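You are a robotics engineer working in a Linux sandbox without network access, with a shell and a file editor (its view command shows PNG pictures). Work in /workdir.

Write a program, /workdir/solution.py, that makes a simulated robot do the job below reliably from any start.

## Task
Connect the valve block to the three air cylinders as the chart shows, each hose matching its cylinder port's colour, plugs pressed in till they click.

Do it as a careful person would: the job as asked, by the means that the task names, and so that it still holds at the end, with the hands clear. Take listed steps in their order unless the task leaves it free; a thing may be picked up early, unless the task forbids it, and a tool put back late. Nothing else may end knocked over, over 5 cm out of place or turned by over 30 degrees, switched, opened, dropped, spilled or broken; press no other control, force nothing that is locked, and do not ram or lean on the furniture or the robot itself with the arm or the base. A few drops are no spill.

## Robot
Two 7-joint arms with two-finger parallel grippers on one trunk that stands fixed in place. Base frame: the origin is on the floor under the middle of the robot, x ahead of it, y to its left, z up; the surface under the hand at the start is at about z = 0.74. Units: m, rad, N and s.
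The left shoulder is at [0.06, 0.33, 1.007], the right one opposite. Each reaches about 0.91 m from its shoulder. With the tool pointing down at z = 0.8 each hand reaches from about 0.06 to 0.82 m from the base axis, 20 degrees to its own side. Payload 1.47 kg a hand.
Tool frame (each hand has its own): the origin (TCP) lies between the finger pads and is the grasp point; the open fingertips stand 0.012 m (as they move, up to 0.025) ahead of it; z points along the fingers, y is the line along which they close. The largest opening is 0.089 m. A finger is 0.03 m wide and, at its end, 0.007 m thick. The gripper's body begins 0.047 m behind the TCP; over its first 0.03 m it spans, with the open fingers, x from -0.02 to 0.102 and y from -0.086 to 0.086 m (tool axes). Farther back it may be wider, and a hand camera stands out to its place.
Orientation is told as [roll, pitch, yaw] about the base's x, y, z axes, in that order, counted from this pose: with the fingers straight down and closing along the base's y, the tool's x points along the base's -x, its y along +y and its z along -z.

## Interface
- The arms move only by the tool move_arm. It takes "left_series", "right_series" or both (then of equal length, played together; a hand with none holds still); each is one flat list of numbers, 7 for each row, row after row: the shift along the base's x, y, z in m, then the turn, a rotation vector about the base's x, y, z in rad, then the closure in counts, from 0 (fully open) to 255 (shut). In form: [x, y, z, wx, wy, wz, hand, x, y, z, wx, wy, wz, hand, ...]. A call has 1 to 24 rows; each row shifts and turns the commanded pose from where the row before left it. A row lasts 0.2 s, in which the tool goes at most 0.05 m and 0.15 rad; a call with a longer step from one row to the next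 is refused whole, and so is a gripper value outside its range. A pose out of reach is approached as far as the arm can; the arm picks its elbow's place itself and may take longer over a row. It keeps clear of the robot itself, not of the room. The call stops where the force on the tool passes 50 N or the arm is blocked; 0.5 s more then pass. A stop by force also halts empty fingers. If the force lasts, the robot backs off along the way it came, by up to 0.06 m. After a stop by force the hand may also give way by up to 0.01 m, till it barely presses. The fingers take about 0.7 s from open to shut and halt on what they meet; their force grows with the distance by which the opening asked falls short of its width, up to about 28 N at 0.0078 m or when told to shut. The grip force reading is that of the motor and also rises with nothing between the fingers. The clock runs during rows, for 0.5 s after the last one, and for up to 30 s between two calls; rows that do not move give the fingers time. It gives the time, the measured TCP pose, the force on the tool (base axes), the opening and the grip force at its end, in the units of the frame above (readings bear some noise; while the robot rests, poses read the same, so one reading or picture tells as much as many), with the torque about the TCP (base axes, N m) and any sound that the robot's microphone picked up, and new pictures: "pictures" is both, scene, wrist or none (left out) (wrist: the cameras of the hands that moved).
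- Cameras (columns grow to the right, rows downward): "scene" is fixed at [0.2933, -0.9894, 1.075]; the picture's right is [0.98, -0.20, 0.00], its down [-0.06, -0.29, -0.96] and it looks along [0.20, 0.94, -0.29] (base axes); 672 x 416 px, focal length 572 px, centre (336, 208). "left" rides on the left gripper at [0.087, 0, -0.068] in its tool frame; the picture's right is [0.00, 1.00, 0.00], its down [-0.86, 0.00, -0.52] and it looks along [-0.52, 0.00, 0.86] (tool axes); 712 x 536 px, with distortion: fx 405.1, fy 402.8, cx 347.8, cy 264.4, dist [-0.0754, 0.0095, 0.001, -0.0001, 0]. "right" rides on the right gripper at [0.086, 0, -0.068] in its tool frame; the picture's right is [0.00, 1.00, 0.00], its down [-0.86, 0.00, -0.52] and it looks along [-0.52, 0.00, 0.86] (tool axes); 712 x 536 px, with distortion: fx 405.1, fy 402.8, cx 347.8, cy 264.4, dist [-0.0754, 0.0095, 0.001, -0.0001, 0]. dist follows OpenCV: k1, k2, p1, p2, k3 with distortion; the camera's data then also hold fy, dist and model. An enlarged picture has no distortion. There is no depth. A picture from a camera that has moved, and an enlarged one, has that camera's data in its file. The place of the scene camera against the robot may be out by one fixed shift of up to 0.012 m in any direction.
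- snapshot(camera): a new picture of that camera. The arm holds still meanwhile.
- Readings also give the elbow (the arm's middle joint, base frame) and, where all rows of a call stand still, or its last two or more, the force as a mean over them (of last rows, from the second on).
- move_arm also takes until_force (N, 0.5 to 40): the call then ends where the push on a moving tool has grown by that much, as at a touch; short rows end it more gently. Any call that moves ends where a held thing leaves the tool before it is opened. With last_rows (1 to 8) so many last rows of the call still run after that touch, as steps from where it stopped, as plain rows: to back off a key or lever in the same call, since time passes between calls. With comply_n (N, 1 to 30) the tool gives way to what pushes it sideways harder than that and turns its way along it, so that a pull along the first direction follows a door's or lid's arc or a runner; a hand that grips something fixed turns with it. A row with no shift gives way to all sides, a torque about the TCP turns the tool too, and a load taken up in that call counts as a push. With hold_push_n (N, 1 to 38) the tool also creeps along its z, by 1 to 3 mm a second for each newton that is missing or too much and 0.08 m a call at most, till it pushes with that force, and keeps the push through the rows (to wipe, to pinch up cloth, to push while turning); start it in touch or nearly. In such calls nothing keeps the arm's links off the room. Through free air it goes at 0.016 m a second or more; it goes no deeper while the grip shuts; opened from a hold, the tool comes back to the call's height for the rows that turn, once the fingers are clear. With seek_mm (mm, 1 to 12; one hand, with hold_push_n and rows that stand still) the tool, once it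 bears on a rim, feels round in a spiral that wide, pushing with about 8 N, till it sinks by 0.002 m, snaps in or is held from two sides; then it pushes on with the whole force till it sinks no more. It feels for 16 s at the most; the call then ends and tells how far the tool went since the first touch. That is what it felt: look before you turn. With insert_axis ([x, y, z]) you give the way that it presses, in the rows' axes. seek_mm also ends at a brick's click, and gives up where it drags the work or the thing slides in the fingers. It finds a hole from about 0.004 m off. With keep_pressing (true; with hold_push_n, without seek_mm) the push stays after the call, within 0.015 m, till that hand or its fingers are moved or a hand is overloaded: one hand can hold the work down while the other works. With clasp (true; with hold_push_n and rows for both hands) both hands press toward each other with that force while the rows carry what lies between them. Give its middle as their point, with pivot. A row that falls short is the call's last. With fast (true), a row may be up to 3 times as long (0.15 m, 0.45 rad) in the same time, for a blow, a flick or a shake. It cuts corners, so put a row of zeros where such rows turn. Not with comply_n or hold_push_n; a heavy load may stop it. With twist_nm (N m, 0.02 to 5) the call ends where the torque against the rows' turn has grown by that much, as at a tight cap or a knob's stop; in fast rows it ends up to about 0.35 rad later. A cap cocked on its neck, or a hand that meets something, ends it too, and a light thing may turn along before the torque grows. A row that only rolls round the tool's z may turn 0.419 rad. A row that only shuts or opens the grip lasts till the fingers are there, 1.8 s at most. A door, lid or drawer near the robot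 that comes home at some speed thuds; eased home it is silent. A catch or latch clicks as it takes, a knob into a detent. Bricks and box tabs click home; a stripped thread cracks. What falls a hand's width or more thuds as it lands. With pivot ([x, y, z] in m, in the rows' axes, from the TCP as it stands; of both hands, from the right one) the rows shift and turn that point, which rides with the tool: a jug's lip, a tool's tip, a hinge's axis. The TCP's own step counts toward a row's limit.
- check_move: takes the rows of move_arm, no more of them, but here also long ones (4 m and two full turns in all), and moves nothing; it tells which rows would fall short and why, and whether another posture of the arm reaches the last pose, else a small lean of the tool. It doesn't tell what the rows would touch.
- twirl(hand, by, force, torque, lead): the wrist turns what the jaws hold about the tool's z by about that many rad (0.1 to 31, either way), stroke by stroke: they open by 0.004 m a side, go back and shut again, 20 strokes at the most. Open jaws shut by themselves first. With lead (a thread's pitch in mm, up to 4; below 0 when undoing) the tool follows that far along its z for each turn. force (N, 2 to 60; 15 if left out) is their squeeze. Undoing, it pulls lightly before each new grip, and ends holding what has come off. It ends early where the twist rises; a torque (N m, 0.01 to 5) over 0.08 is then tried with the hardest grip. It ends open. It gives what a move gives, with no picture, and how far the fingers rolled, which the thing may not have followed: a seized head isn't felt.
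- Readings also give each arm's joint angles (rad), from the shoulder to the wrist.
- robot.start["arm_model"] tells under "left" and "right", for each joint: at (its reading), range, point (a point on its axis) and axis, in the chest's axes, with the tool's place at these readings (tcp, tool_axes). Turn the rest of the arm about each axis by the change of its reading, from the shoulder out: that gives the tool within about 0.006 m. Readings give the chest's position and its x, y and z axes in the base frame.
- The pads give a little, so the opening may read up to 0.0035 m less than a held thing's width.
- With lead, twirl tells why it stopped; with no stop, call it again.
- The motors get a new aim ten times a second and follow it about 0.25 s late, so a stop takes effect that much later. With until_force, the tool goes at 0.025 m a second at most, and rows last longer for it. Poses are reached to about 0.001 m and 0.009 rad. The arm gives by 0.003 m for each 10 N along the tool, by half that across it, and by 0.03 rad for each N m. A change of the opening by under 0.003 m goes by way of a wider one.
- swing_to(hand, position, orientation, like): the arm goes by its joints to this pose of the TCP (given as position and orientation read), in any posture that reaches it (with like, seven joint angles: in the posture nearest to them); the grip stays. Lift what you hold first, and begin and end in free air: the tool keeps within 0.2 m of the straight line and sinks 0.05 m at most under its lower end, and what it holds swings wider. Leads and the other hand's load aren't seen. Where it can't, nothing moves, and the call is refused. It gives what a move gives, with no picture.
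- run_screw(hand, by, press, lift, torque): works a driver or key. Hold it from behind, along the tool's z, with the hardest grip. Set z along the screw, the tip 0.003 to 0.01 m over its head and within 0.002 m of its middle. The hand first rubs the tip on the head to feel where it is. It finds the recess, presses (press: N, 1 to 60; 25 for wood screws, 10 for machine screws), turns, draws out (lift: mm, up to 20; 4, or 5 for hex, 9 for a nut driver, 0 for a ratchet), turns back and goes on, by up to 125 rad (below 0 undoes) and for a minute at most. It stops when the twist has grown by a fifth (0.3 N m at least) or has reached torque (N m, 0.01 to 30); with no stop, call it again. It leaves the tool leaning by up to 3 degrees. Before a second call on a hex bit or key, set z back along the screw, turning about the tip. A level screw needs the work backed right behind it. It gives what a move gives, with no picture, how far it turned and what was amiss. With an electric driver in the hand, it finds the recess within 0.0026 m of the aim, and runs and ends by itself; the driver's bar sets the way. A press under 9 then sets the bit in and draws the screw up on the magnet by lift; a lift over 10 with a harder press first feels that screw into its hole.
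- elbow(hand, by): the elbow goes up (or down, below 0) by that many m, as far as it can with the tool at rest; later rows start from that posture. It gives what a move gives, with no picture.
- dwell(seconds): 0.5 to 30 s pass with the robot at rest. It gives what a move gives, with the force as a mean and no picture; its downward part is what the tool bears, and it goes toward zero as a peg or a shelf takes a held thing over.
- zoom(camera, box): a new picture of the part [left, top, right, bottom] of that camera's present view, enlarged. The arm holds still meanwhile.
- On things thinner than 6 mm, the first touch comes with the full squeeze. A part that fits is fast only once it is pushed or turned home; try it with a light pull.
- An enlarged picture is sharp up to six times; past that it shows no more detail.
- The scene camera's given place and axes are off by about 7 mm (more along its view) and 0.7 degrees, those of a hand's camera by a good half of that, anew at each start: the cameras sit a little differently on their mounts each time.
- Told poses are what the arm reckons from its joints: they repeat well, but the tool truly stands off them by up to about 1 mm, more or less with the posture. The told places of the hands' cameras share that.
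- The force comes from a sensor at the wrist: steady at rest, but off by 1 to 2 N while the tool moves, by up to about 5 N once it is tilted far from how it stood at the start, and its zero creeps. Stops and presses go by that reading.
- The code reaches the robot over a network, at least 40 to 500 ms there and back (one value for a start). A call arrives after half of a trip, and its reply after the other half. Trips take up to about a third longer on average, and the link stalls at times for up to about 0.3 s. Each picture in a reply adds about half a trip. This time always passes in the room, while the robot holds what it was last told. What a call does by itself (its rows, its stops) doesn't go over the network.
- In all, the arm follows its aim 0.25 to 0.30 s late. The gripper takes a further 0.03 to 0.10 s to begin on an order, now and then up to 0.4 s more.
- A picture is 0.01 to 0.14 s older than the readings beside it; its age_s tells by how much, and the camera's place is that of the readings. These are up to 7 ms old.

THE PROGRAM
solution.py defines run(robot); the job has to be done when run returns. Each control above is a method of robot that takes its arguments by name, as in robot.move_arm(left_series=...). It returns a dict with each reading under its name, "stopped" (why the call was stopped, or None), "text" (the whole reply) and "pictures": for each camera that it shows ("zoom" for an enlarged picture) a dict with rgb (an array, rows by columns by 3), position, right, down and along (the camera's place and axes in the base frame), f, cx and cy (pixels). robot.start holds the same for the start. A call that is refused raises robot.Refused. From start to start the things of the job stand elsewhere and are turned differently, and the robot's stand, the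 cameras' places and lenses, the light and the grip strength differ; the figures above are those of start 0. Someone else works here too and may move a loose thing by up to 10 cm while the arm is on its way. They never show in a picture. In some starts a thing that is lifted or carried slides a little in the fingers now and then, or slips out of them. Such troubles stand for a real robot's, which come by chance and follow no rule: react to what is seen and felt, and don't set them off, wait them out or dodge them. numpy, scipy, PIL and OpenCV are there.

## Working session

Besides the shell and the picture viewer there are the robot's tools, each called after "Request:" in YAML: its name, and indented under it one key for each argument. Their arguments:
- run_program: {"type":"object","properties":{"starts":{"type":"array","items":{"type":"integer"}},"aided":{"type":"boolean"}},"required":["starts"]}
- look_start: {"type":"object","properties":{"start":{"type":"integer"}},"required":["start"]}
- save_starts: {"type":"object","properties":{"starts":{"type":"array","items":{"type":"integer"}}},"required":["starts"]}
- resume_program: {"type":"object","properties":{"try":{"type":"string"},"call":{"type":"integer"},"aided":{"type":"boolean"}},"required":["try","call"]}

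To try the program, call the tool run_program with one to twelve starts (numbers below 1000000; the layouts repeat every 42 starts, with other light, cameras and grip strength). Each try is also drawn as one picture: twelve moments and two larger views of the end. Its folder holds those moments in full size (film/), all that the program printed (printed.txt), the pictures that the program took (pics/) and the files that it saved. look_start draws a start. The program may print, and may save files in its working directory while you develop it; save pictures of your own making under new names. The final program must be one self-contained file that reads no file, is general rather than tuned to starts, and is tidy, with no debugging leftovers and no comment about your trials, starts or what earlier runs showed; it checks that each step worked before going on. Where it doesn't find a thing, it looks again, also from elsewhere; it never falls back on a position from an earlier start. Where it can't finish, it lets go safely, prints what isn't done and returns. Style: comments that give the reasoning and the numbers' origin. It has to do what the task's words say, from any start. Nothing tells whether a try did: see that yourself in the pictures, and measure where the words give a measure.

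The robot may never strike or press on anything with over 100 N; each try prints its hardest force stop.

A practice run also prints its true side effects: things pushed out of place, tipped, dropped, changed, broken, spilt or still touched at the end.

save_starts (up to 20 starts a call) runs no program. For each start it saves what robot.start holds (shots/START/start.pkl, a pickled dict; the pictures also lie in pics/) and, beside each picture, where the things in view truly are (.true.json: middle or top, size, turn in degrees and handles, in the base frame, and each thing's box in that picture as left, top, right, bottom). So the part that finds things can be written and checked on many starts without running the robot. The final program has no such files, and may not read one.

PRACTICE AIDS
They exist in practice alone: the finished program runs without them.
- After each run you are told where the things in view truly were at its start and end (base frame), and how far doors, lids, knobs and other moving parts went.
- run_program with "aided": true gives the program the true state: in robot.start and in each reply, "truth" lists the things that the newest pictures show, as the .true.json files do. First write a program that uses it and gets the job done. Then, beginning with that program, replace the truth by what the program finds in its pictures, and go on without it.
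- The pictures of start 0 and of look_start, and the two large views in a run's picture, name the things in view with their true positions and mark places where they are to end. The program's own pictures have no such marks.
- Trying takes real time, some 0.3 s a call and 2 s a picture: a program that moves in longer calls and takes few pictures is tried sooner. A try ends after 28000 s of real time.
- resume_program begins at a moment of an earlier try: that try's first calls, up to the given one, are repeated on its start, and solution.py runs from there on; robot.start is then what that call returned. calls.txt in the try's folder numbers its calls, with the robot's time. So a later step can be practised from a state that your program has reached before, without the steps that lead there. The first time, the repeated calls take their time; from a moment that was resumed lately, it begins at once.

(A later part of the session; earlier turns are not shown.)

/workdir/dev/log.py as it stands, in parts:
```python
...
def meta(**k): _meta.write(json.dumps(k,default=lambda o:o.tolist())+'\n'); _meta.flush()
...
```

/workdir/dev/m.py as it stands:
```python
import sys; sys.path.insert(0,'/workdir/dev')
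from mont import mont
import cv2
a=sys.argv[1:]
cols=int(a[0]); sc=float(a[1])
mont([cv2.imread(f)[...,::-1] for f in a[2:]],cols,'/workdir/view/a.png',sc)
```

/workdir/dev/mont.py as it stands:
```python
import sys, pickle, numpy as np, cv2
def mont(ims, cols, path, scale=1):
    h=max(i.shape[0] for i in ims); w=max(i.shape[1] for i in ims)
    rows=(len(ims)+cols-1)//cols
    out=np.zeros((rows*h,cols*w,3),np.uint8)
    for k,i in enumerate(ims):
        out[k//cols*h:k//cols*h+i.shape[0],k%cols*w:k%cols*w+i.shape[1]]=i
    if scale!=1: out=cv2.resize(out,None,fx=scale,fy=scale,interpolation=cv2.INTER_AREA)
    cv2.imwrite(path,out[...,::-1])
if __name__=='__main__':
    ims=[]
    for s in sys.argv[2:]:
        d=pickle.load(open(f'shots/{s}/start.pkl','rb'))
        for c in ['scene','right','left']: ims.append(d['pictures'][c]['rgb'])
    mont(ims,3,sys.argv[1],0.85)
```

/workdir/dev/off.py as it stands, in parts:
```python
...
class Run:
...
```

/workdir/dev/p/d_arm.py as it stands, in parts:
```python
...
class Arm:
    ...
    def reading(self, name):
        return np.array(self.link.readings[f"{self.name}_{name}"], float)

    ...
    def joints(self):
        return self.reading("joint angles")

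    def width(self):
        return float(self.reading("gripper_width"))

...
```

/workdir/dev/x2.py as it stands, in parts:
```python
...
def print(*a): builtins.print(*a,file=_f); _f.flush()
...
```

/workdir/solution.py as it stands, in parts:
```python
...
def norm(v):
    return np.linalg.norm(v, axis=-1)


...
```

View /workdir/view/a.png

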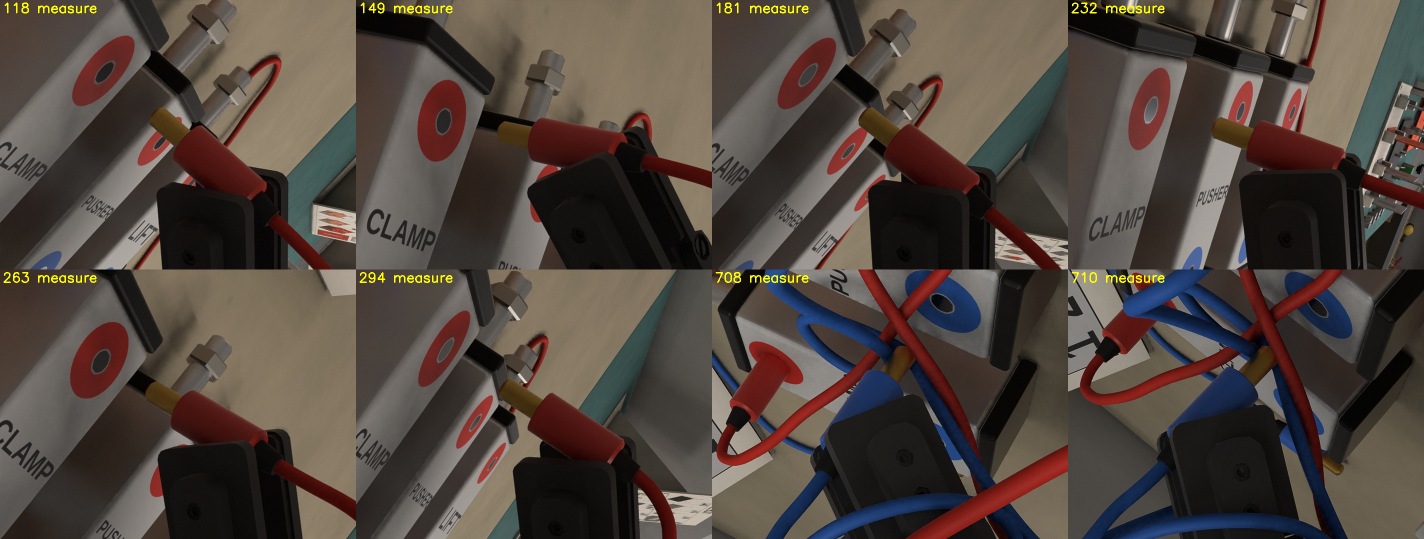

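```bash
cd /workdir; sed -n '128,141p' runs/017_start9/calls.txt; cat runs/017_start9/pics/$(ls runs/017_start9/pics | grep zoom | grep json | sed -n 1p) | head -30; python3 - <<'E'
import json,numpy as np,glob
M=[json.loads(l) for l in open('/workdir/runs/017_start9/meta.jsonl')]
for m in M:
    if m.get('n') in(135,140): print(m['n'],m['camera'],{k:v for k,v in m['r'].items() if k!='truth'}); print(m['r']['truth'])
E
ls runs/017_start9/pics | sed -n '95,125p' | tr '\n' ' '
```

```text
128 261.9 s move_arm
129 263.1 s move_arm
130 264.4 s move_arm
131 266.4 s swing_to
132 268.4 s swing_to
133 274.0 s move_arm
134 277.9 s swing_to
135 278.1 s zoom
136 279.6 s move_arm
137 283.6 s move_arm
138 284.8 s move_arm
139 285.9 s move_arm
140 286.1 s zoom
141 291.8 s move_arm
{"position": [0.7666, -0.1563, 0.8536], "right": [-0.2038, -0.979, 0.0009], "down": [-0.5909, 0.1237, 0.7972], "along": [-0.7806, 0.162, -0.6038], "f": 1033.9, "cx": 355.3, "cy": 349.6, "age_s": 0.026}135 left {'stopped': None, 't': 277.9, 'left_position': [0.7212, 0.2518, 0.9034], 'left_orientation': [0.543, -0.847, -2.025], 'left_contact_force': [0.1, 0.3, -0.1], 'left_ft_torque': [-0.06, -0.05, -0.03], 'left_gripper_width': 0.0268, 'left_gripper_force': 0.2, 'left_joint angles': [-0.25, 0.717, 0.136, 1.442, 0.995, 1.154, 0.705], 'left_elbow': [0.2861, 0.3801, 1.1941], 'right_position': [0.7341, 0.1286, 0.8446], 'right_orientation': [-0.005, 0.977, -2.447], 'right_contact_force': [-0.5, -2.8, 0.8], 'right_ft_torque': [0.15, 0.05, 0.21], 'right_gripper_width': 0.014, 'right_gripper_force': 27.8, 'right_joint angles': [0.426, 1.037, 0.175, 1.347, -0.34, -0.202, 0.108], 'right_elbow': [0.31, -0.2061, 1.111], 'chest position': [0.0003, 0.0, 1.0072], 'chest axes': [[1.0, -0.0001, -0.0001], [0.0001, 1.0, 0.0],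 [0.0001, 0.0, 1.0]], 'left_mean force': [0.2, 0.12, 0.43], 'right_mean force': [0.83, 0.84, -0.27], "left joints allow a turn about the tool's z of": [0.349, -5.934], "right joints allow a turn about the tool's z of": [4.538, -4.014], 'taken': '', 'the right tool went since the first touch': [-0.0028, 0.0, -0.0187], 'heard': 'snap', 'stopped in row 3 (right hand)': 'it sank and bears again, or is held from two sides; the commanded pose is now the measured one'}
[{'name': 'blue air hose', 'centre': [0.809, 0.292, 0.743], 'corners': [[0.709, 0.275, 0.747], [0.727, 0.232, 0.747], [0.888, 0.305, 0.742], [0.879, 0.338, 0.742]], 'top_z': 0.747}, {'name': 'blue hose plug', 'centre': [0.684, 0.265, 0.747], 'size': [0.014, 0.014, 0.042], 'yaw': -67.0, 'tilt': 90, 'foot_top_z': [0.74, 0.754]}, {'name': 'blue hose plug', 'centre': [0.702, 0.222, 0.747], 'size': [0.014, 0.014, 0.042], 'yaw': -67.0, 'tilt': 90, 'foot_top_z': [0.74, 0.754]}, {'name': 'red air hose', 'centre': [0.664, 0.128, 0.92], 'corners': [[0.578, 0.108, 0.819], [0.578, 0.108, 0.814], [0.752, 0.142, 0.855], [0.752, 0.142, 0.85]], 'top_z': 0.997}, {'name': 'red hose plug', 'centre': [0.578, 0.108, 0.787], 'size': [0.014, 0.014, 0.042], 'yaw': -81.0, 'tilt': 1, 'foot_top_z': [0.766, 0.808]}, {'name': 'red hose plug', 'centre': [0.752, 0.142, 0.823], 'size': [0.014, 0.014, 0.042], 'yaw': -22.0, 'tilt': 1, 'foot_top_z': [0.802, 0.844]}, {'name': 'blue air hose', 'centre': [0.622, 0.269, 0.743], 'corners': [[0.521, 0.232, 0.747], [0.535, 0.224, 0.747], [0.702, 0.294, 0.742], [0.688, 0.318, 0.742]], 'top_z': 0.747}, {'name': 'blue hose plug', 'centre': [0.525, 0.286, 0.747], 'size': [0.014, 0.014, 0.042], 'yaw': -124.0, 'tilt': 90, 'foot_top_z': [0.74, 0.754]}, {'name': 'blue hose plug', 'centre': [0.499, 0.247, 0.747],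 'size': [0.014, 0.014, 0.042], 'yaw': -124.0, 'tilt': 90, 'foot_top_z': [0.74, 0.754]}, {'name': 'blue air hose', 'centre': [0.715, 0.47, 0.743], 'corners': [[0.614, 0.46, 0.747], [0.629, 0.415, 0.747], [0.794, 0.478, 0.742], [0.787, 0.511, 0.742]], 'top_z': 0.747}, {'name': 'blue hose plug', 'centre': [0.588, 0.451, 0.747], 'size': [0.014, 0.014, 0.042], 'yaw': -71.0, 'tilt': 90, 'foot_top_z': [0.74, 0.754]}, {'name': 'blue hose plug', 'centre': [0.603, 0.407, 0.747], 'size': [0.014, 0.014, 0.042], 'yaw': -71.0, 'tilt': 90, 'foot_top_z': [0.74, 0.754]}, {'name': 'red air hose', 'centre': [0.667, -0.165, 0.745], 'corners': [[0.56, -0.17, 0.747], [0.589, -0.201, 0.747], [0.749, -0.165, 0.743], [0.744, -0.131, 0.742]], 'top_z': 0.748}, {'name': 'red hose plug', 'centre': [0.566, -0.215, 0.747], 'size': [0.014, 0.014, 0.042], 'yaw': -58.0, 'tilt': 90, 'foot_top_z': [0.74, 0.754]}, {'name': 'red hose plug', 'centre': [0.533, -0.171, 0.747], 'size': [0.014, 0.014, 0.042], 'yaw': -89.0, 'tilt': 90, 'foot_top_z': [0.74, 0.755]}, {'name': 'red air hose', 'centre': [0.636, -0.294, 0.743], 'corners': [[0.531, -0.264, 0.747], [0.716, -0.325, 0.742], [0.719, -0.298, 0.742], [0.536, -0.261, 0.747]], 'top_z': 0.747}]
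140 left {'stopped': None, 't': 285.9, 'left_position': [0.7205, 0.2522, 0.9034], 'left_orientation': [0.541, -0.843, -2.026], 'left_contact_force': [0.4, 0.3, 0.2], 'left_ft_torque': [-0.03, -0.01, -0.09], 'left_gripper_width': 0.0268, 'left_gripper_force': 0.0, 'left_joint angles': [-0.25, 0.714, 0.136, 1.445, 0.993, 1.154, 0.703], 'left_elbow': [0.2861, 0.3801, 1.1941], 'right_position': [0.7324, 0.1276, 0.8433], 'right_orientation': [-0.01, 0.977, -2.449], 'right_contact_force': [-0.4, -2.5, 1.0], 'right_ft_torque': [0.12, 0.08, 0.19], 'right_gripper_width': 0.0135, 'right_gripper_force': 27.8, 'right_joint angles': [0.422, 1.035, 0.18, 1.356, -0.34, -0.209, 0.105], 'right_elbow': [0.3099, -0.2071, 1.1119], 'chest position': [0.0002, 0.0, 1.0072], 'chest axes': [[1.0, 0.0, 0.0], [0.0, 1.0, 0.0], [0.0, 0.0, 1.0]], 'left_mean force': [0.05, 0.51, -0.03], 'right_mean force': [-1.86, -3.55, 8.36], "left joints allow a turn about the tool's z of": [0.349, -5.934], "right joints allow a turn about the tool's z of": [4.538, -4.014], 'taken': '', 'the right tool went since the first touch': [0.0008, 0.0006, -0.0094], 'heard': 'snap', 'stopped in row 3 (right hand)': 'it sank and bears again, or is held from two sides; the commanded pose is now the measured one'}
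[{'name': 'blue air hose', 'centre': [0.809, 0.292, 0.743], 'corners': [[0.709, 0.275, 0.747], [0.727, 0.232, 0.747], [0.888, 0.305, 0.742], [0.879, 0.338, 0.742]], 'top_z': 0.747}, {'name': 'blue hose plug', 'centre': [0.684, 0.265, 0.747], 'size': [0.014, 0.014, 0.042], 'yaw': -67.0, 'tilt': 90, 'foot_top_z': [0.74, 0.754]}, {'name': 'blue hose plug', 'centre': [0.702, 0.222, 0.747], 'size': [0.014, 0.014, 0.042], 'yaw': -67.0, 'tilt': 90, 'foot_top_z': [0.74, 0.754]}, {'name': 'red air hose', 'centre': [0.665, 0.131, 0.92], 'corners': [[0.578, 0.108, 0.819], [0.578, 0.108, 0.814], [0.752, 0.142, 0.86], [0.752, 0.144, 0.881]], 'top_z': 0.996}, {'name': 'red hose plug', 'centre': [0.578, 0.108, 0.787], 'size': [0.014, 0.014, 0.042], 'yaw': -81.0, 'tilt': 1, 'foot_top_z': [0.766, 0.808]}, {'name': 'red hose plug', 'centre': [0.749, 0.14, 0.822], 'size': [0.014, 0.014, 0.042], 'yaw': -18.0, 'tilt': 7, 'foot_top_z': [0.8, 0.844]}, {'name': 'blue air hose', 'centre': [0.622, 0.269, 0.743], 'corners': [[0.521, 0.232, 0.747], [0.535, 0.224, 0.747], [0.702, 0.294, 0.742], [0.688, 0.318, 0.742]], 'top_z': 0.747}, {'name': 'blue hose plug', 'centre': [0.525, 0.286, 0.747], 'size': [0.014, 0.014, 0.042], 'yaw': -124.0, 'tilt': 90, 'foot_top_z': [0.74, 0.754]}, {'name': 'blue hose plug', 'centre': [0.499, 0.247, 0.747], 'size': [0.014, 0.014, 0.042], 'yaw': -124.0, 'tilt': 90, 'foot_top_z': [0.74, 0.754]}, {'name': 'blue air hose', 'centre': [0.715, 0.47, 0.743], 'corners': [[0.614, 0.46, 0.747], [0.629, 0.415, 0.747], [0.794, 0.478, 0.742], [0.787, 0.511, 0.742]], 'top_z': 0.747}, {'name': 'blue hose plug', 'centre': [0.588, 0.451, 0.747], 'size': [0.014, 0.014, 0.042], 'yaw': -71.0, 'tilt': 90, 'foot_top_z': [0.74, 0.754]}, {'name': 'blue hose plug', 'centre': [0.603, 0.407, 0.747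], 'size': [0.014, 0.014, 0.042], 'yaw': -71.0, 'tilt': 90, 'foot_top_z': [0.74, 0.754]}, {'name': 'red air hose', 'centre': [0.667, -0.165, 0.745], 'corners': [[0.56, -0.17, 0.747], [0.589, -0.201, 0.747], [0.749, -0.165, 0.743], [0.744, -0.131, 0.742]], 'top_z': 0.748}, {'name': 'red hose plug', 'centre': [0.566, -0.215, 0.747], 'size': [0.014, 0.014, 0.042], 'yaw': -58.0, 'tilt': 90, 'foot_top_z': [0.74, 0.754]}, {'name': 'red hose plug', 'centre': [0.533, -0.171, 0.747], 'size': [0.014, 0.014, 0.042], 'yaw': -89.0, 'tilt': 90, 'foot_top_z': [0.74, 0.755]}, {'name': 'red air hose', 'centre': [0.636, -0.294, 0.743], 'corners': [[0.531, -0.264, 0.747], [0.716, -0.325, 0.742], [0.719, -0.298, 0.742], [0.536, -0.261, 0.747]], 'top_z': 0.747}]
146_right.json 146_right.png 149_right.json 149_right.png 151_right.json 151_right.png 153_right.json 153_right.png 156_zoom.json 156_zoom.png 166_zoom.json 166_zoom.png 171_zoom.json 171_zoom.png 180_zoom.json 180_zoom.png 183_right.json 183_right.png 185_right.json 185_right.png 187_right.json 187_right.png 189_right.json 189_right.png 191_right.json 191_right.png 193_right.json 193_right.png 196_zoom.json 196_zoom.png 207_zoom.json 
```

```bash
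cd /workdir/dev; cat > exp_head.py <<'E'
import numpy as np, cv2
from scipy.spatial.transform import Rotation
np.set_printoptions(precision=4,suppress=True,linewidth=200)
DOWN=np.diag([-1.,1,-1])
_f=open('log.txt','a')
def log(*a): print(*a,file=_f); _f.flush()
class E:
    def __init__(s,robot): s.robot=robot; s.r=dict(robot.start)
    def call(s,c,**k):
        r=getattr(s.robot,c)(**k); s.r.update(r); return r
    def pose(s,h): return np.array(s.r[h+'_position']),Rotation.from_euler('xyz',s.r[h+'_orientation']).as_matrix()@DOWN
    def rows(s,h,rows,g=255,**k): return s.call('move_arm',**{h+'_series':[float(v) for r in rows for v in (*r,*[0]*(6-len(r)),g)]},**k)
    def zoom(s,cam,P,rad):
        p=s.call('snapshot',camera=cam)['pictures'][cam]; d=np.array(P)-p['position']; z=d@p['along']; u=p['cx']+p['f']*(d@p['right'])/z; v=p['cy']+p['f']*(d@p['down'])/z
        H,W=p['rgb'].shape[:2]; h=max(p['f']*rad/z,H/12); w=h*W/H; u=np.clip(u,w,W-w); v=np.clip(v,h,H-h); s.box=(cam,[int(x) for x in(u-w,v-h,u+w,v+h)]); s.again()
    def again(s): s.call('zoom',camera=s.box[0],box=s.box[1])
    def plug(s,P):
        T=s.r['truth']; T=T['things'] if isinstance(T,dict) else T
        return min((t for t in T if 'plug' in t['name']),key=lambda t:np.linalg.norm(np.array(t['centre'])-P))
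    def state(s,h,r,tag=''):
        p,R=s.pose(h); t=s.plug(p+0.03*R[:,2]); 
        log(tag,p,'F',r.get(h+'_contact_force'),r.get(h+'_mean force'),'T',r.get(h+'_ft_torque'),'w',r.get(h+'_gripper_width'),t['centre'],t['tilt'],np.round((t['centre']-p)@R*1e3,1),r.get('heard',''),(r.get('stopped') or '')[28:100])
E
cat exp_head.py > ../solution.py; cat >> ../solution.py <<'E'
def run(robot):
    e=E(robot); h='right'; e.zoom('left',(0.75,0.14,0.80),0.04)
    e.state(h,e.rows(h,[(0,0,0)]*3),'start')
    for k in range(14):
        r=e.rows(h,[(0,0,-0.0015)]+[(0,0,0)]*3); e.again(); e.state(h,r,k)
        if r.get('heard'): break
E
```

```text
(no output)
```

Request:
resume_program:
  try: "017_start9"
  call: 136
  aided: true

```text
start 9: the program ran to its end; ended at 309 s after 31 calls; force stops 0; side effects: air hose red0 b is still touched; air hose red0 is still touched; picture: runs/018_start9/film.png
truly, at the start (base frame, m): blue air hose middle [0.809, 0.292, 0.743]; blue hose plug middle [0.684, 0.265, 0.747], turned -67.0 degrees; blue hose plug middle [0.702, 0.222, 0.747], turned -67.0 degrees; red air hose middle [0.768, -0.178, 0.744]; red hose plug middle [0.645, -0.133, 0.747], turned -101.0 degrees; red hose plug middle [0.643, -0.179, 0.747], turned -101.0 degrees; blue air hose middle [0.622, 0.269, 0.743]; blue hose plug middle [0.525, 0.286, 0.747], turned -124.0 degrees; blue hose plug middle [0.499, 0.247, 0.747], turned -124.0 degrees; blue air hose middle [0.715, 0.47, 0.743]; blue hose plug middle [0.588, 0.451, 0.747], turned -71.0 degrees; blue hose plug middle [0.603, 0.407, 0.747], turned -71.0 degrees; red air hose middle [0.772, -0.239, 0.744]; red hose plug middle [0.649, -0.235, 0.747], turned -81.0 degrees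; red hose plug middle [0.647, -0.279, 0.747], turned -82.0 degrees; red air hose middle [0.636, -0.294, 0.743]
truly, at the end (base frame, m): blue air hose middle [0.809, 0.292, 0.743]; blue hose plug middle [0.684, 0.265, 0.747], turned -67.0 degrees; blue hose plug middle [0.702, 0.222, 0.747], turned -67.0 degrees; red air hose middle [0.671, 0.134, 0.905]; red hose plug middle [0.578, 0.108, 0.787], turned -81.0 degrees; red hose plug middle [0.751, 0.141, 0.792], turned -21.0 degrees; blue air hose middle [0.622, 0.269, 0.743]; blue hose plug middle [0.525, 0.286, 0.747], turned -124.0 degrees; blue hose plug middle [0.499, 0.247, 0.747], turned -124.0 degrees; blue air hose middle [0.715, 0.47, 0.743]; blue hose plug middle [0.588, 0.451, 0.747], turned -71.0 degrees; blue hose plug middle [0.603, 0.407, 0.747], turned -71.0 degrees; red air hose middle [0.667, -0.165, 0.745]; red hose plug middle [0.566, -0.215, 0.747], turned -58.0 degrees; red hose plug middle [0.533, -0.171, 0.747], turned -89.0 degrees; red air hose middle [0.636, -0.294, 0.743]
```

```bash
cd /workdir; cat runs/018_start9/log.txt; ls runs/018_start9/pics | grep png | tr '\n' ' '; python3 dev/m.py 4 0.5 $(ls runs/018_start9/pics/*zoom.png | sed -n '1p;3p;5p;7p;9p;11p;13p;15p')
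```

```text
start [0.7331 0.1276 0.8251] F [-0.4, -2.7, 1.0] [-0.3, -2.73, 0.96] T [0.13, 0.08, 0.19] w 0.014 [0.751, 0.141, 0.803] 0 [-6.   1.1 30.8]  
0 [0.7327 0.1277 0.8241] F [-0.8, -2.7, 0.5] [-0.68, -2.72, 0.67] T [0.16, 0.0, 0.17] w 0.014 [0.751, 0.141, 0.802] 0 [-5.8  1.5 31. ]  
1 [0.7329 0.1275 0.8228] F [-0.8, -2.2, 1.0] [-0.81, -2.2, 0.87] T [0.09, 0.04, 0.12] w 0.014 [0.751, 0.141, 0.801] 0 [-5.6  1.2 30.9]  
2 [0.7327 0.1274 0.8216] F [-1.2, -2.5, 2.6] [-1.18, -2.53, 2.23] T [0.1, 0.03, 0.12] w 0.014 [0.751, 0.141, 0.8] 0 [-5.3  1.3 30.9]  
3 [0.7325 0.127  0.8211] F [-1.7, -3.2, 4.0] [-1.76, -3.09, 3.99] T [0.1, 0.04, 0.13] w 0.014 [0.75, 0.14, 0.799] 0 [-6.3  1.2 30.4]  
4 [0.7322 0.127  0.8191] F [-0.9, -2.9, 3.8] [-1.28, -3.12, 4.02] T [0.1, 0.05, 0.17] w 0.014 [0.75, 0.14, 0.797] 0 [-6.2  1.4 30.6]  
5 [0.7325 0.1273 0.8186] F [-1.4, -3.2, 4.8] [-1.48, -3.35, 4.78] T [0.12, 0.04, 0.16] w 0.014 [0.75, 0.14, 0.797] 1 [-6.1  1.4 29.9]  
6 [0.7325 0.1273 0.8177] F [-1.6, -3.5, 5.7] [-1.59, -3.54, 5.55] T [0.13, 0.05, 0.19] w 0.014 [0.75, 0.14, 0.796] 1 [-6.1  1.4 30. ]  
7 [0.7327 0.127  0.8153] F [-0.8, -2.9, 4.4] [-0.78, -2.92, 4.48] T [0.16, 0.03, 0.19] w 0.014 [0.75, 0.14, 0.794] 1 [-5.8  1.1 29.8]  
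8 [0.7327 0.127  0.8151] F [-1.5, -3.6, 5.7] [-1.56, -3.51, 5.5] T [0.16, 0.06, 0.22] w 0.014 [0.75, 0.14, 0.793] 1 [-6.4  1.1 30.2]  
9 [0.733  0.1275 0.8144] F [-1.6, -3.3, 6.6] [-1.79, -3.33, 6.66] T [0.12, 0.03, 0.15] w 0.014 [0.751, 0.14, 0.793] 2 [-5.8  1.9 30. ]  
10 [0.7333 0.1277 0.8142] F [-2.0, -3.5, 7.3] [-1.97, -3.46, 7.23] T [0.15, 0.02, 0.18] w 0.014 [0.751, 0.141, 0.793] 2 [-5.5  1.1 30.1]  
11 [0.7334 0.1277 0.8139] F [-2.2, -3.4, 8.4] [-2.16, -3.4, 8.54] T [0.21, -0.01, 0.2] w 0.014 [0.751, 0.141, 0.792] 2 [-6.3  1.  30.4]  
12 [0.7335 0.1278 0.8136] F [-2.1, -3.6, 9.3] [-2.18, -3.65, 9.38] T [0.25, -0.01, 0.24] w 0.014 [0.751, 0.141, 0.792] 3 [-6.1  1.1 30.1]  
13 [0.7333 0.1279 0.8132] F [-2.0, -3.9, 10.1] [-2.08, -3.94, 10.09] T [0.24, -0.05, 0.21] w 0.014 [0.751, 0.141, 0.792] 3 [-5.9  1.3 30. ]  
169_left.png 170_zoom.png 173_zoom.png 175_zoom.png 177_zoom.png 180_zoom.png 182_zoom.png 184_zoom.png 186_zoom.png 188_zoom.png 190_zoom.png 192_zoom.png 194_zoom.png 197_zoom.png 199_zoom.png 201_zoom.png 
```

View /workdir/view/a.png

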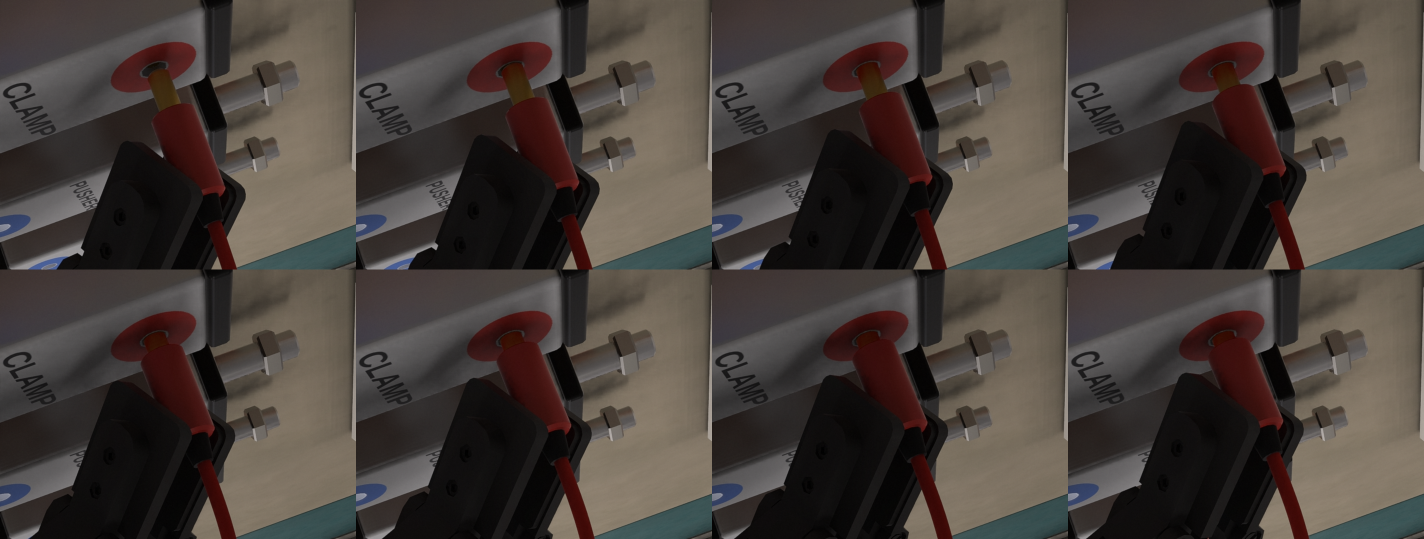

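```bash
cd /workdir/dev; cat exp_head.py > ../solution.py; cat >> ../solution.py <<'E'
def run(robot):
    e=E(robot); h='right'; e.zoom('left',(0.75,0.14,0.80),0.04)
    e.state(h,e.rows(h,[(0,0,0)]*3),'start')
    r=e.rows(h,[(0,0,0)]*3,hold_push_n=18,seek_mm=3,insert_axis=[0,0,-1]); log(r['text']); e.again(); e.state(h,r,'seek')
    for k in range(10):
        r=e.rows(h,[(0,0,-0.003)]+[(0,0,0)]*3); e.again(); e.state(h,r,k)
        if r.get('heard') or r[h+'_contact_force'][2]>25: break
E
```

```text
(no output)
```

Request:
resume_program:
  try: "017_start9"
  call: 136
  aided: true

```text
start 9: the program ran to its end; ended at 307 s after 25 calls; force stops 0; side effects: air hose red0 b is still touched; picture: runs/019_start9/film.png
truly, at the start (base frame, m): blue air hose middle [0.809, 0.292, 0.743]; blue hose plug middle [0.684, 0.265, 0.747], turned -67.0 degrees; blue hose plug middle [0.702, 0.222, 0.747], turned -67.0 degrees; red air hose middle [0.768, -0.178, 0.744]; red hose plug middle [0.645, -0.133, 0.747], turned -101.0 degrees; red hose plug middle [0.643, -0.179, 0.747], turned -101.0 degrees; blue air hose middle [0.622, 0.269, 0.743]; blue hose plug middle [0.525, 0.286, 0.747], turned -124.0 degrees; blue hose plug middle [0.499, 0.247, 0.747], turned -124.0 degrees; blue air hose middle [0.715, 0.47, 0.743]; blue hose plug middle [0.588, 0.451, 0.747], turned -71.0 degrees; blue hose plug middle [0.603, 0.407, 0.747], turned -71.0 degrees; red air hose middle [0.772, -0.239, 0.744]; red hose plug middle [0.649, -0.235, 0.747], turned -81.0 degrees; red hose plug middle [0.647, -0.279, 0.747], turned -82.0 degrees; red air hose middle [0.636, -0.294, 0.743]
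truly, at the end (base frame, m): blue air hose middle [0.809, 0.292, 0.743]; blue hose plug middle [0.684, 0.265, 0.747], turned -67.0 degrees; blue hose plug middle [0.702, 0.222, 0.747], turned -67.0 degrees; red air hose middle [0.676, 0.124, 0.904]; red hose plug middle [0.578, 0.108, 0.787], turned -81.0 degrees; red hose plug middle [0.751, 0.141, 0.787], turned -18.0 degrees; blue air hose middle [0.622, 0.269, 0.743]; blue hose plug middle [0.525, 0.286, 0.747], turned -124.0 degrees; blue hose plug middle [0.499, 0.247, 0.747], turned -124.0 degrees; blue air hose middle [0.715, 0.47, 0.743]; red air hose middle [0.667, -0.165, 0.745]; red hose plug middle [0.566, -0.215, 0.747], turned -58.0 degrees; red hose plug middle [0.533, -0.171, 0.747], turned -89.0 degrees; red air hose middle [0.636, -0.294, 0.743]; red hose plug middle [0.509, -0.279, 0.747], turned -56.0 degrees; red hose plug middle [0.535, -0.318, 0.747], turned -56.0 degrees
```

```bash
cd /workdir; cat runs/019_start9/log.txt | cut -c1-250; python3 dev/m.py 4 0.5 $(ls runs/019_start9/pics/*zoom.png | head -8)
```

```text
start [0.7327 0.1277 0.8251] F [-0.4, -2.7, 1.0] [-0.3, -2.73, 0.96] T [0.13, 0.08, 0.19] w 0.014 [0.751, 0.141, 0.803] 0 [-5.8  1.5 31.1]  
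t: 286.9
left_position: [0.7203, 0.2522, 0.9033]
left_orientation: [0.541, -0.843, -2.026]
left_contact_force: [0.3, 0.5, 0.0]
left_mean force: [0.13, 0.41, 0.06]
left_ft_torque: [-0.06, -0.01, -0.09]
left_gripper_width: 0.0268
left_gripper_force: 0.0
left_joint angles: [-0.25, 0.714, 0.136, 1.445, 0.993, 1.154, 0.703]
left_elbow: [0.286, 0.3801, 1.1941]
right_position: [0.7321, 0.1268, 0.8053]
right_orientation: [0.009, 1.113, -2.431]
right_contact_force: [-0.8, -2.6, 2.9]
right_mean force: [-2.08, -3.42, 9.74]
right_ft_torque: [0.11, 0.09, 0.21]
right_gripper_width: 0.014
right_gripper_force: 27.8
right_joint angles: [0.471, 1.182, 0.101, 1.307, -0.295, -0.457, 0.093]
right_elbow: [0.3169, -0.1928, 1.0702]
right joints allow a turn about the tool's z of: [6.283, -5.934]
the right tool went since the first touch: [-0.0013, -0.0013, -0.016]
chest position: [0.0002, 0.0, 1.0072]
chest axes: [[1.0, 0.0, 0.0], [0.0, 1.0, 0.0], [0.0, 0.0, 1.0]]
heard: snap
stopped in row 3 (right hand): it sank and bears again, or is held from two sides; the commanded pose is now the measured one
seek [0.7321 0.1268 0.8053] F [-0.8, -2.6, 2.9] [-2.08, -3.42, 9.74] T [0.11, 0.09, 0.21] w 0.014 [0.75, 0.14, 0.787] 1 [-6.6  1.4 28. ] snap ): it sank and bears again, or is held from two sides; the commanded pos
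0 [0.732  0.1268 0.8052] F [-2.1, -3.8, 5.3] [-2.23, -3.73, 5.25] T [0.08, 0.11, 0.22] w 0.014 [0.75, 0.14, 0.787] 1 [-6.6  1.5 28. ]  
1 [0.732  0.1268 0.8051] F [-3.9, -4.9, 8.0] [-3.86, -4.86, 7.9] T [0.11, 0.07, 0.21] w 0.014 [0.75, 0.14, 0.787] 1 [-6.7  1.6 27.9]  
2 [0.7321 0.1269 0.8049] F [-5.3, -6.0, 10.5] [-5.32, -6.1, 10.61] T [0.17, 0.02, 0.23] w 0.014 [0.75, 0.14, 0.787] 1 [-6.7  1.5 27.7]  
3 [0.7325 0.1272 0.8048] F [-6.5, -6.8, 13.1] [-6.68, -6.87, 13.14] T [0.21, -0.03, 0.23] w 0.014 [0.75, 0.14, 0.787] 2 [-7.   1.5 27.1]  
4 [0.733  0.1276 0.8044] F [-7.9, -7.8, 15.6] [-8.05, -7.83, 15.64] T [0.24, -0.07, 0.24] w 0.014 [0.751, 0.141, 0.787] 3 [-6.5  1.4 27.6]  
5 [0.7333 0.1278 0.8041] F [-8.8, -8.1, 18.0] [-8.88, -8.16, 17.97] T [0.33, -0.13, 0.28] w 0.014 [0.751, 0.141, 0.787] 4 [-6.5  1.3 27.1]  
6 [0.7337 0.1281 0.8031] F [-9.1, -8.1, 19.8] [-9.06, -7.99, 19.77] T [0.3, -0.1, 0.28] w 0.014 [0.751, 0.141, 0.787] 4 [-5.9  1.3 26.2]  
7 [0.7337 0.1282 0.8029] F [-8.3, -8.0, 21.4] [-8.25, -7.93, 21.35] T [0.36, -0.17, 0.27] w 0.014 [0.751, 0.141, 0.787] 4 [-5.9  1.4 26.1]  
8 [0.7337 0.1282 0.8026] F [-9.9, -9.2, 24.4] [-10.06, -9.17, 24.28] T [0.36, -0.11, 0.3] w 0.014 [0.751, 0.141, 0.787] 4 [-5.7  1.4 25.9]  
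9 [0.7338 0.128  0.8028] F [-12.2, -11.0, 27.4] [-12.2, -10.86, 27.41] T [0.4, -0.08, 0.35] w 0.014 [0.751, 0.141, 0.787] 4 [-5.9  1.1 26. ]  
```

View /workdir/view/a.png

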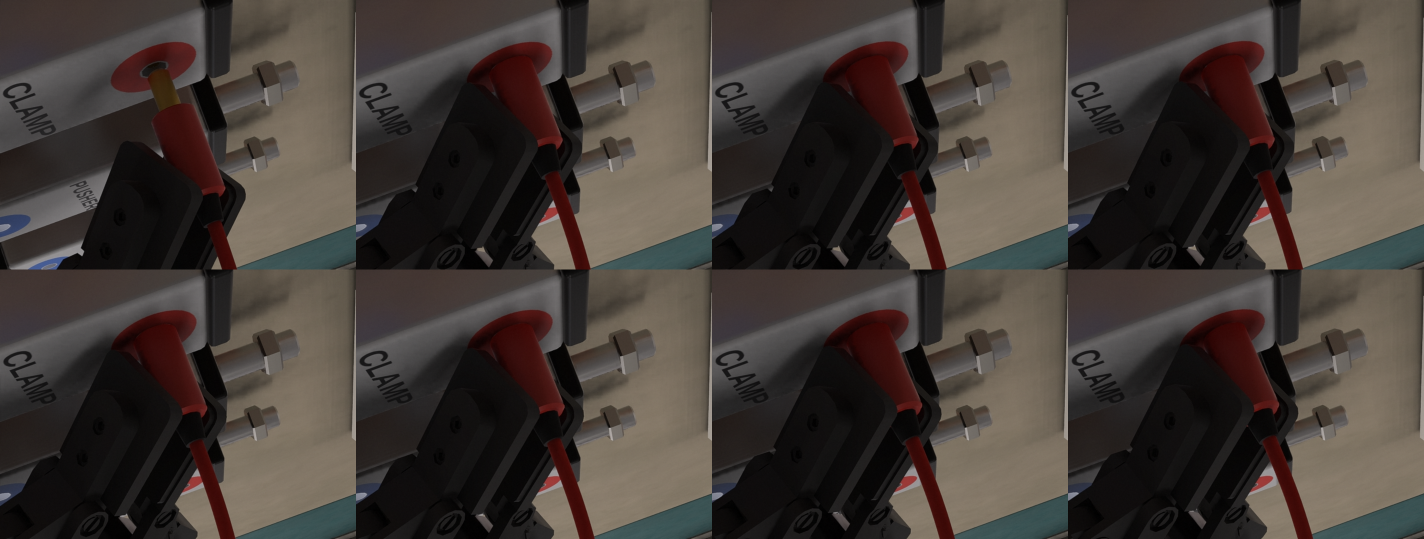

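```bash
cd /workdir/dev; cat > t15.py <<'E'
from off import *
for run in sys.argv[1:]:
    r=Run(run); print(run)
    ports={}
    for m in r.M:
        for t in m['r'].get('truth') or []:
            if 'plug' in t['name'] and t['tilt']<3 and t['centre'][2]<0.789:
                k=min(r.room.ports,key=lambda k:norm(r.room.ports[k]-t['centre'])); ports.setdefault(k,[]).append(t['centre'])
    print(' port err',*[np.round((r.room.ports[k]-np.median(v,0))[:2]*1e3,1) for k,v in ports.items()])
    last=None
    for m in r.M:
        if m['tag']!='measure': continue
        r.link.readings.update(m['r']); a=r.arm[m['camera']].other
        told=a.reading('position'),Rotation.from_euler('xyz',a.reading('orientation')).as_matrix()@DOWN; cor=a.pose()
        T=[t for t in m['r']['truth'] if 'plug' in t['name']]
        if not T: continue
        t=min(T,key=lambda t:norm(cor[0]+0.03*cor[1][:,2]-t['centre']))
        if norm(cor[0]+0.03*cor[1][:,2]-t['centre'])>0.015 or (last is not None and norm(last-cor[0])<0.01): continue
        last=cor[0]
        print('  ',m['n'],a.name,'told',np.round((t['centre']-told[0])@told[1]*1e3,1),'cor',np.round((t['centre']-cor[0])@cor[1]*1e3,1),'shift',np.round((cor[0]-told[0])*1e3,1),'w',a.width(),'q6 %.1f'%a.joints()[5])
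E
python3 t15.py 017_start0 017_start5 017_start9 017_start15 017_start21
```

```text
017_start0
 port err [-0.3  0.1] [-0.4  0.5] [-0.2  0.1] [0.  0.3] [0.1 0.1] [-1.2  0.5] [-0.4  0.1] [-0.2  0.3] [-0.4  0.3] [-0.1  0.1]
   78 right told [-5.9  0.1 33.6] cor [-5.1 -0.3 33.1] shift [ 0.1 -0.4 -0.9] w 0.014 q6 -0.8
   155 right told [-8.7  0.2 31.2] cor [-7.1  0.1 30.8] shift [-0.2 -0.2 -1.6] w 0.014 q6 -0.7
   174 left told [-6.7  0.3 32.8] cor [-6.  -0.5 32.9] shift [-0.3 -0.8 -0.5] w 0.014 q6 0.8
   206 left told [-4.7  0.2 32.4] cor [-4.7 -0.3 32.3] shift [-0.1 -0.5 -0.1] w 0.014 q6 -0.6
   239 right told [-6.2  0.2 34. ] cor [-5.5 -0.2 33.6] shift [-0.  -0.4 -0.7] w 0.0137 q6 -1.0
   272 right told [-4.9 -0.7 33.2] cor [-3.4 -0.4 32.4] shift [-0.3 -0.2 -1.7] w 0.014 q6 0.9
   307 left told [-4.9 -0.1 32.8] cor [-5.1 -0.6 32.7] shift [ 0.1 -0.5  0.1] w 0.014 q6 -1.0
   341 left told [-7.2 -0.2 30.5] cor [-6.9  0.  30. ] shift [ 0.2 -0.3 -0.5] w 0.0137 q6 0.7
   466 left told [-6.6 -0.3 32.9] cor [-6.3 -0.2 32.4] shift [ 0.2 -0.2 -0.5] w 0.014 q6 0.7
   497 left told [-5.9  0.5 30.8] cor [-5.2 -0.3 30.9] shift [-0.4 -0.8 -0.5] w 0.014 q6 0.7
017_start5
 port err [ 0.1 -1.1] [ 0.1 -1.3] [ 0.  -1.1] [-0.1 -1.2] [-0.1 -1.1] [ 0.  -1.3] [ 0.2 -1.1] [ 0.  -1.2]
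   77 right told [-3.8 -0.2 33.1] cor [-2.  -1.3 31.5] shift [ 0.7 -0.8 -2.4] w 0.014 q6 -0.7
   108 right told [-6.4  0.6 32.3] cor [-3.8 -0.6 30.7] shift [ 0.6 -1.  -3. ] w 0.014 q6 -0.3
   158 left told [-6.9 -0.2 34. ] cor [-5.6 -0.9 34. ] shift [-0.6 -0.8 -1.1] w 0.014 q6 0.7
   191 left told [-6.9  0.2 31.2] cor [-5.8 -1.  30.4] shift [-0.7 -0.9 -1.3] w 0.014 q6 -0.6
   227 right told [-5.2 -0.4 34.1] cor [-3.8 -1.2 32.8] shift [ 0.5 -0.6 -1.9] w 0.014 q6 -0.9
   261 right told [-3.7  0.6 33.3] cor [-0.7 -0.1 32.7] shift [ 0.8 -1.2 -2.8] w 0.014 q6 0.9
   350 left told [-8.7  0.2 32.8] cor [-7.7 -0.5 32.6] shift [-0.4 -0.7 -0.9] w 0.0137 q6 -1.2
   464 left told [-9.9 -0.1 30.3] cor [-9.3 -0.7 28.9] shift [-0.5 -1.  -1.1] w 0.014 q6 1.1
017_start9
 port err [-0.   0.8] [-0.1  0.9] [-0.   0.8] [0.1 0.9] [0.1 0.8] [0.  0.9] [-0.1  0.8] [0.  0.9] [-0.1  0.9] [0.  0.8]
   80 right told [-7.9  1.  30.9] cor [-7.2  0.5 30.4] shift [ 0.3 -0.4 -0.8] w 0.0135 q6 -0.9
   135 right told [-5.4  1.3 30.6] cor [-4.9  0.7 30.1] shift [ 0.5 -0.4 -0.7] w 0.014 q6 -0.2
   192 left told [-6.9  1.  31.3] cor [-7.1  2.  30.2] shift [ 0.7  1.2 -0.3] w 0.014 q6 0.9
   224 left told [-8.6 -0.1 32.3] cor [-8.   1.6 32.2] shift [ 0.9  1.5 -0.5] w 0.0133 q6 -0.5
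   275 left told [-6.9 -1.  32.9] cor [-6.7  0.7 32.4] shift [ 0.9  1.4 -0.4] w 0.0135 q6 -0.7
   308 right told [-4.8  0.3 32.6] cor [-4.6  0.1 32. ] shift [ 0.4 -0.1 -0.5] w 0.014 q6 -0.8
   340 right told [-6.6  1.1 27.4] cor [-5.5  0.3 27.6] shift [ 0.7 -0.7 -0.9] w 0.014 q6 1.1
   380 left told [-5.5 -0.2 33. ] cor [-5.4  1.2 32.6] shift [ 0.5  1.3 -0.3] w 0.014 q6 -0.9
   412 left told [-8.1 -0.4 31.1] cor [-6.7  0.3 32.1] shift [ 0.6  1.5 -0.6] w 0.014 q6 1.0
   621 left told [-5.9 -1.  31.7] cor [-4.8  0.2 32.3] shift [ 0.4  1.5 -0.5] w 0.014 q6 0.7
   690 left told [-9.7 -0.3 30.5] cor [-9.7  1.  29.7] shift [ 0.8  1.2 -0.3] w 0.014 q6 -1.0
017_start15
 port err [-0.2 -0.4] [-0.2 -0.3] [-0.2 -0.4] [-0.1 -1.4] [-0.2 -0.4]
   85 right told [-4.7 -0.2 33.4] cor [-2.9  0.1 32.2] shift [-0.   0.4 -2.1] w 0.014 q6 -0.7
   118 right told [-6.9 -0.1 31.1] cor [-4.6  0.2 29.5] shift [-0.1  0.3 -2.8] w 0.014 q6 -0.3
   232 right told [-7.9 -0.6 30.3] cor [-5.2 -0.3 29.7] shift [-0.4  0.3 -2.7] w 0.0136 q6 -0.6
   263 right told [-6.1 -0.5 31.2] cor [-3.8 -0.1 29.6] shift [-0.2  0.3 -2.8] w 0.014 q6 -0.3
   313 left told [-8.2 -0.5 30.8] cor [-7.5 -0.9 30.1] shift [ 0.5 -0.2 -1. ] w 0.014 q6 1.0
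   369 left told [-5.   0.4 32.2] cor [-4.   0.3 31.1] shift [ 0.2 -0.3 -1.4] w 0.014 q6 -0.4
   402 right told [-8.9  0.2 32.1] cor [-7.2  0.6 31.3] shift [ 0.   0.5 -1.9] w 0.0131 q6 -1.2
   606 left told [-5.2 -0.5 32.4] cor [-4.6 -0.6 31.3] shift [ 0.5 -0.2 -1.1] w 0.014 q6 -0.8
   637 left told [-7.4 -1.2 31.3] cor [-6.  -0.7 30.4] shift [ 0.4  0.1 -1.6] w 0.014 q6 0.8
   708 left told [-6.8 -0.8 30.6] cor [-5.7 -0.8 29.4] shift [ 0.4 -0.1 -1.5] w 0.0136 q6 -0.6
017_start21
 port err [ 0.2 -1. ] [ 0.2 -1.1] [ 0.1 -1. ] [ 0.1 -1.1] [ 0.1 -1. ]
   87 right told [-10.   -1.   30.2] cor [-7.4 -2.1 28.7] shift [ 0.6 -0.9 -2.9] w 0.014 q6 -1.1
   119 right told [-5.  -0.5 37.3] cor [-1.7 -2.  35.8] shift [ 0.6 -1.5 -3.5] w 0.012 q6 -0.4
   163 left told [-7.3  0.3 31.3] cor [-6.2 -0.6 31.3] shift [-0.3 -1.  -0.9] w 0.014 q6 0.9
   234 left told [-5.2  0.1 33.6] cor [-4.4 -0.8 32.9] shift [-0.4 -0.8 -1. ] w 0.014 q6 -0.3
   267 right told [-5.5 -1.3 34.7] cor [-3.3 -2.4 33.1] shift [ 0.4 -0.9 -2.6] w 0.014 q6 -0.9
   298 right told [-4.9 -1.7 34.2] cor [-1.7 -3.1 32.4] shift [ 0.4 -1.3 -3.5] w 0.014 q6 -0.5
   561 right told [-8.1 -1.7 32.6] cor [-5.9 -2.7 31. ] shift [ 0.4 -1.  -2.6] w 0.014 q6 -0.9
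```

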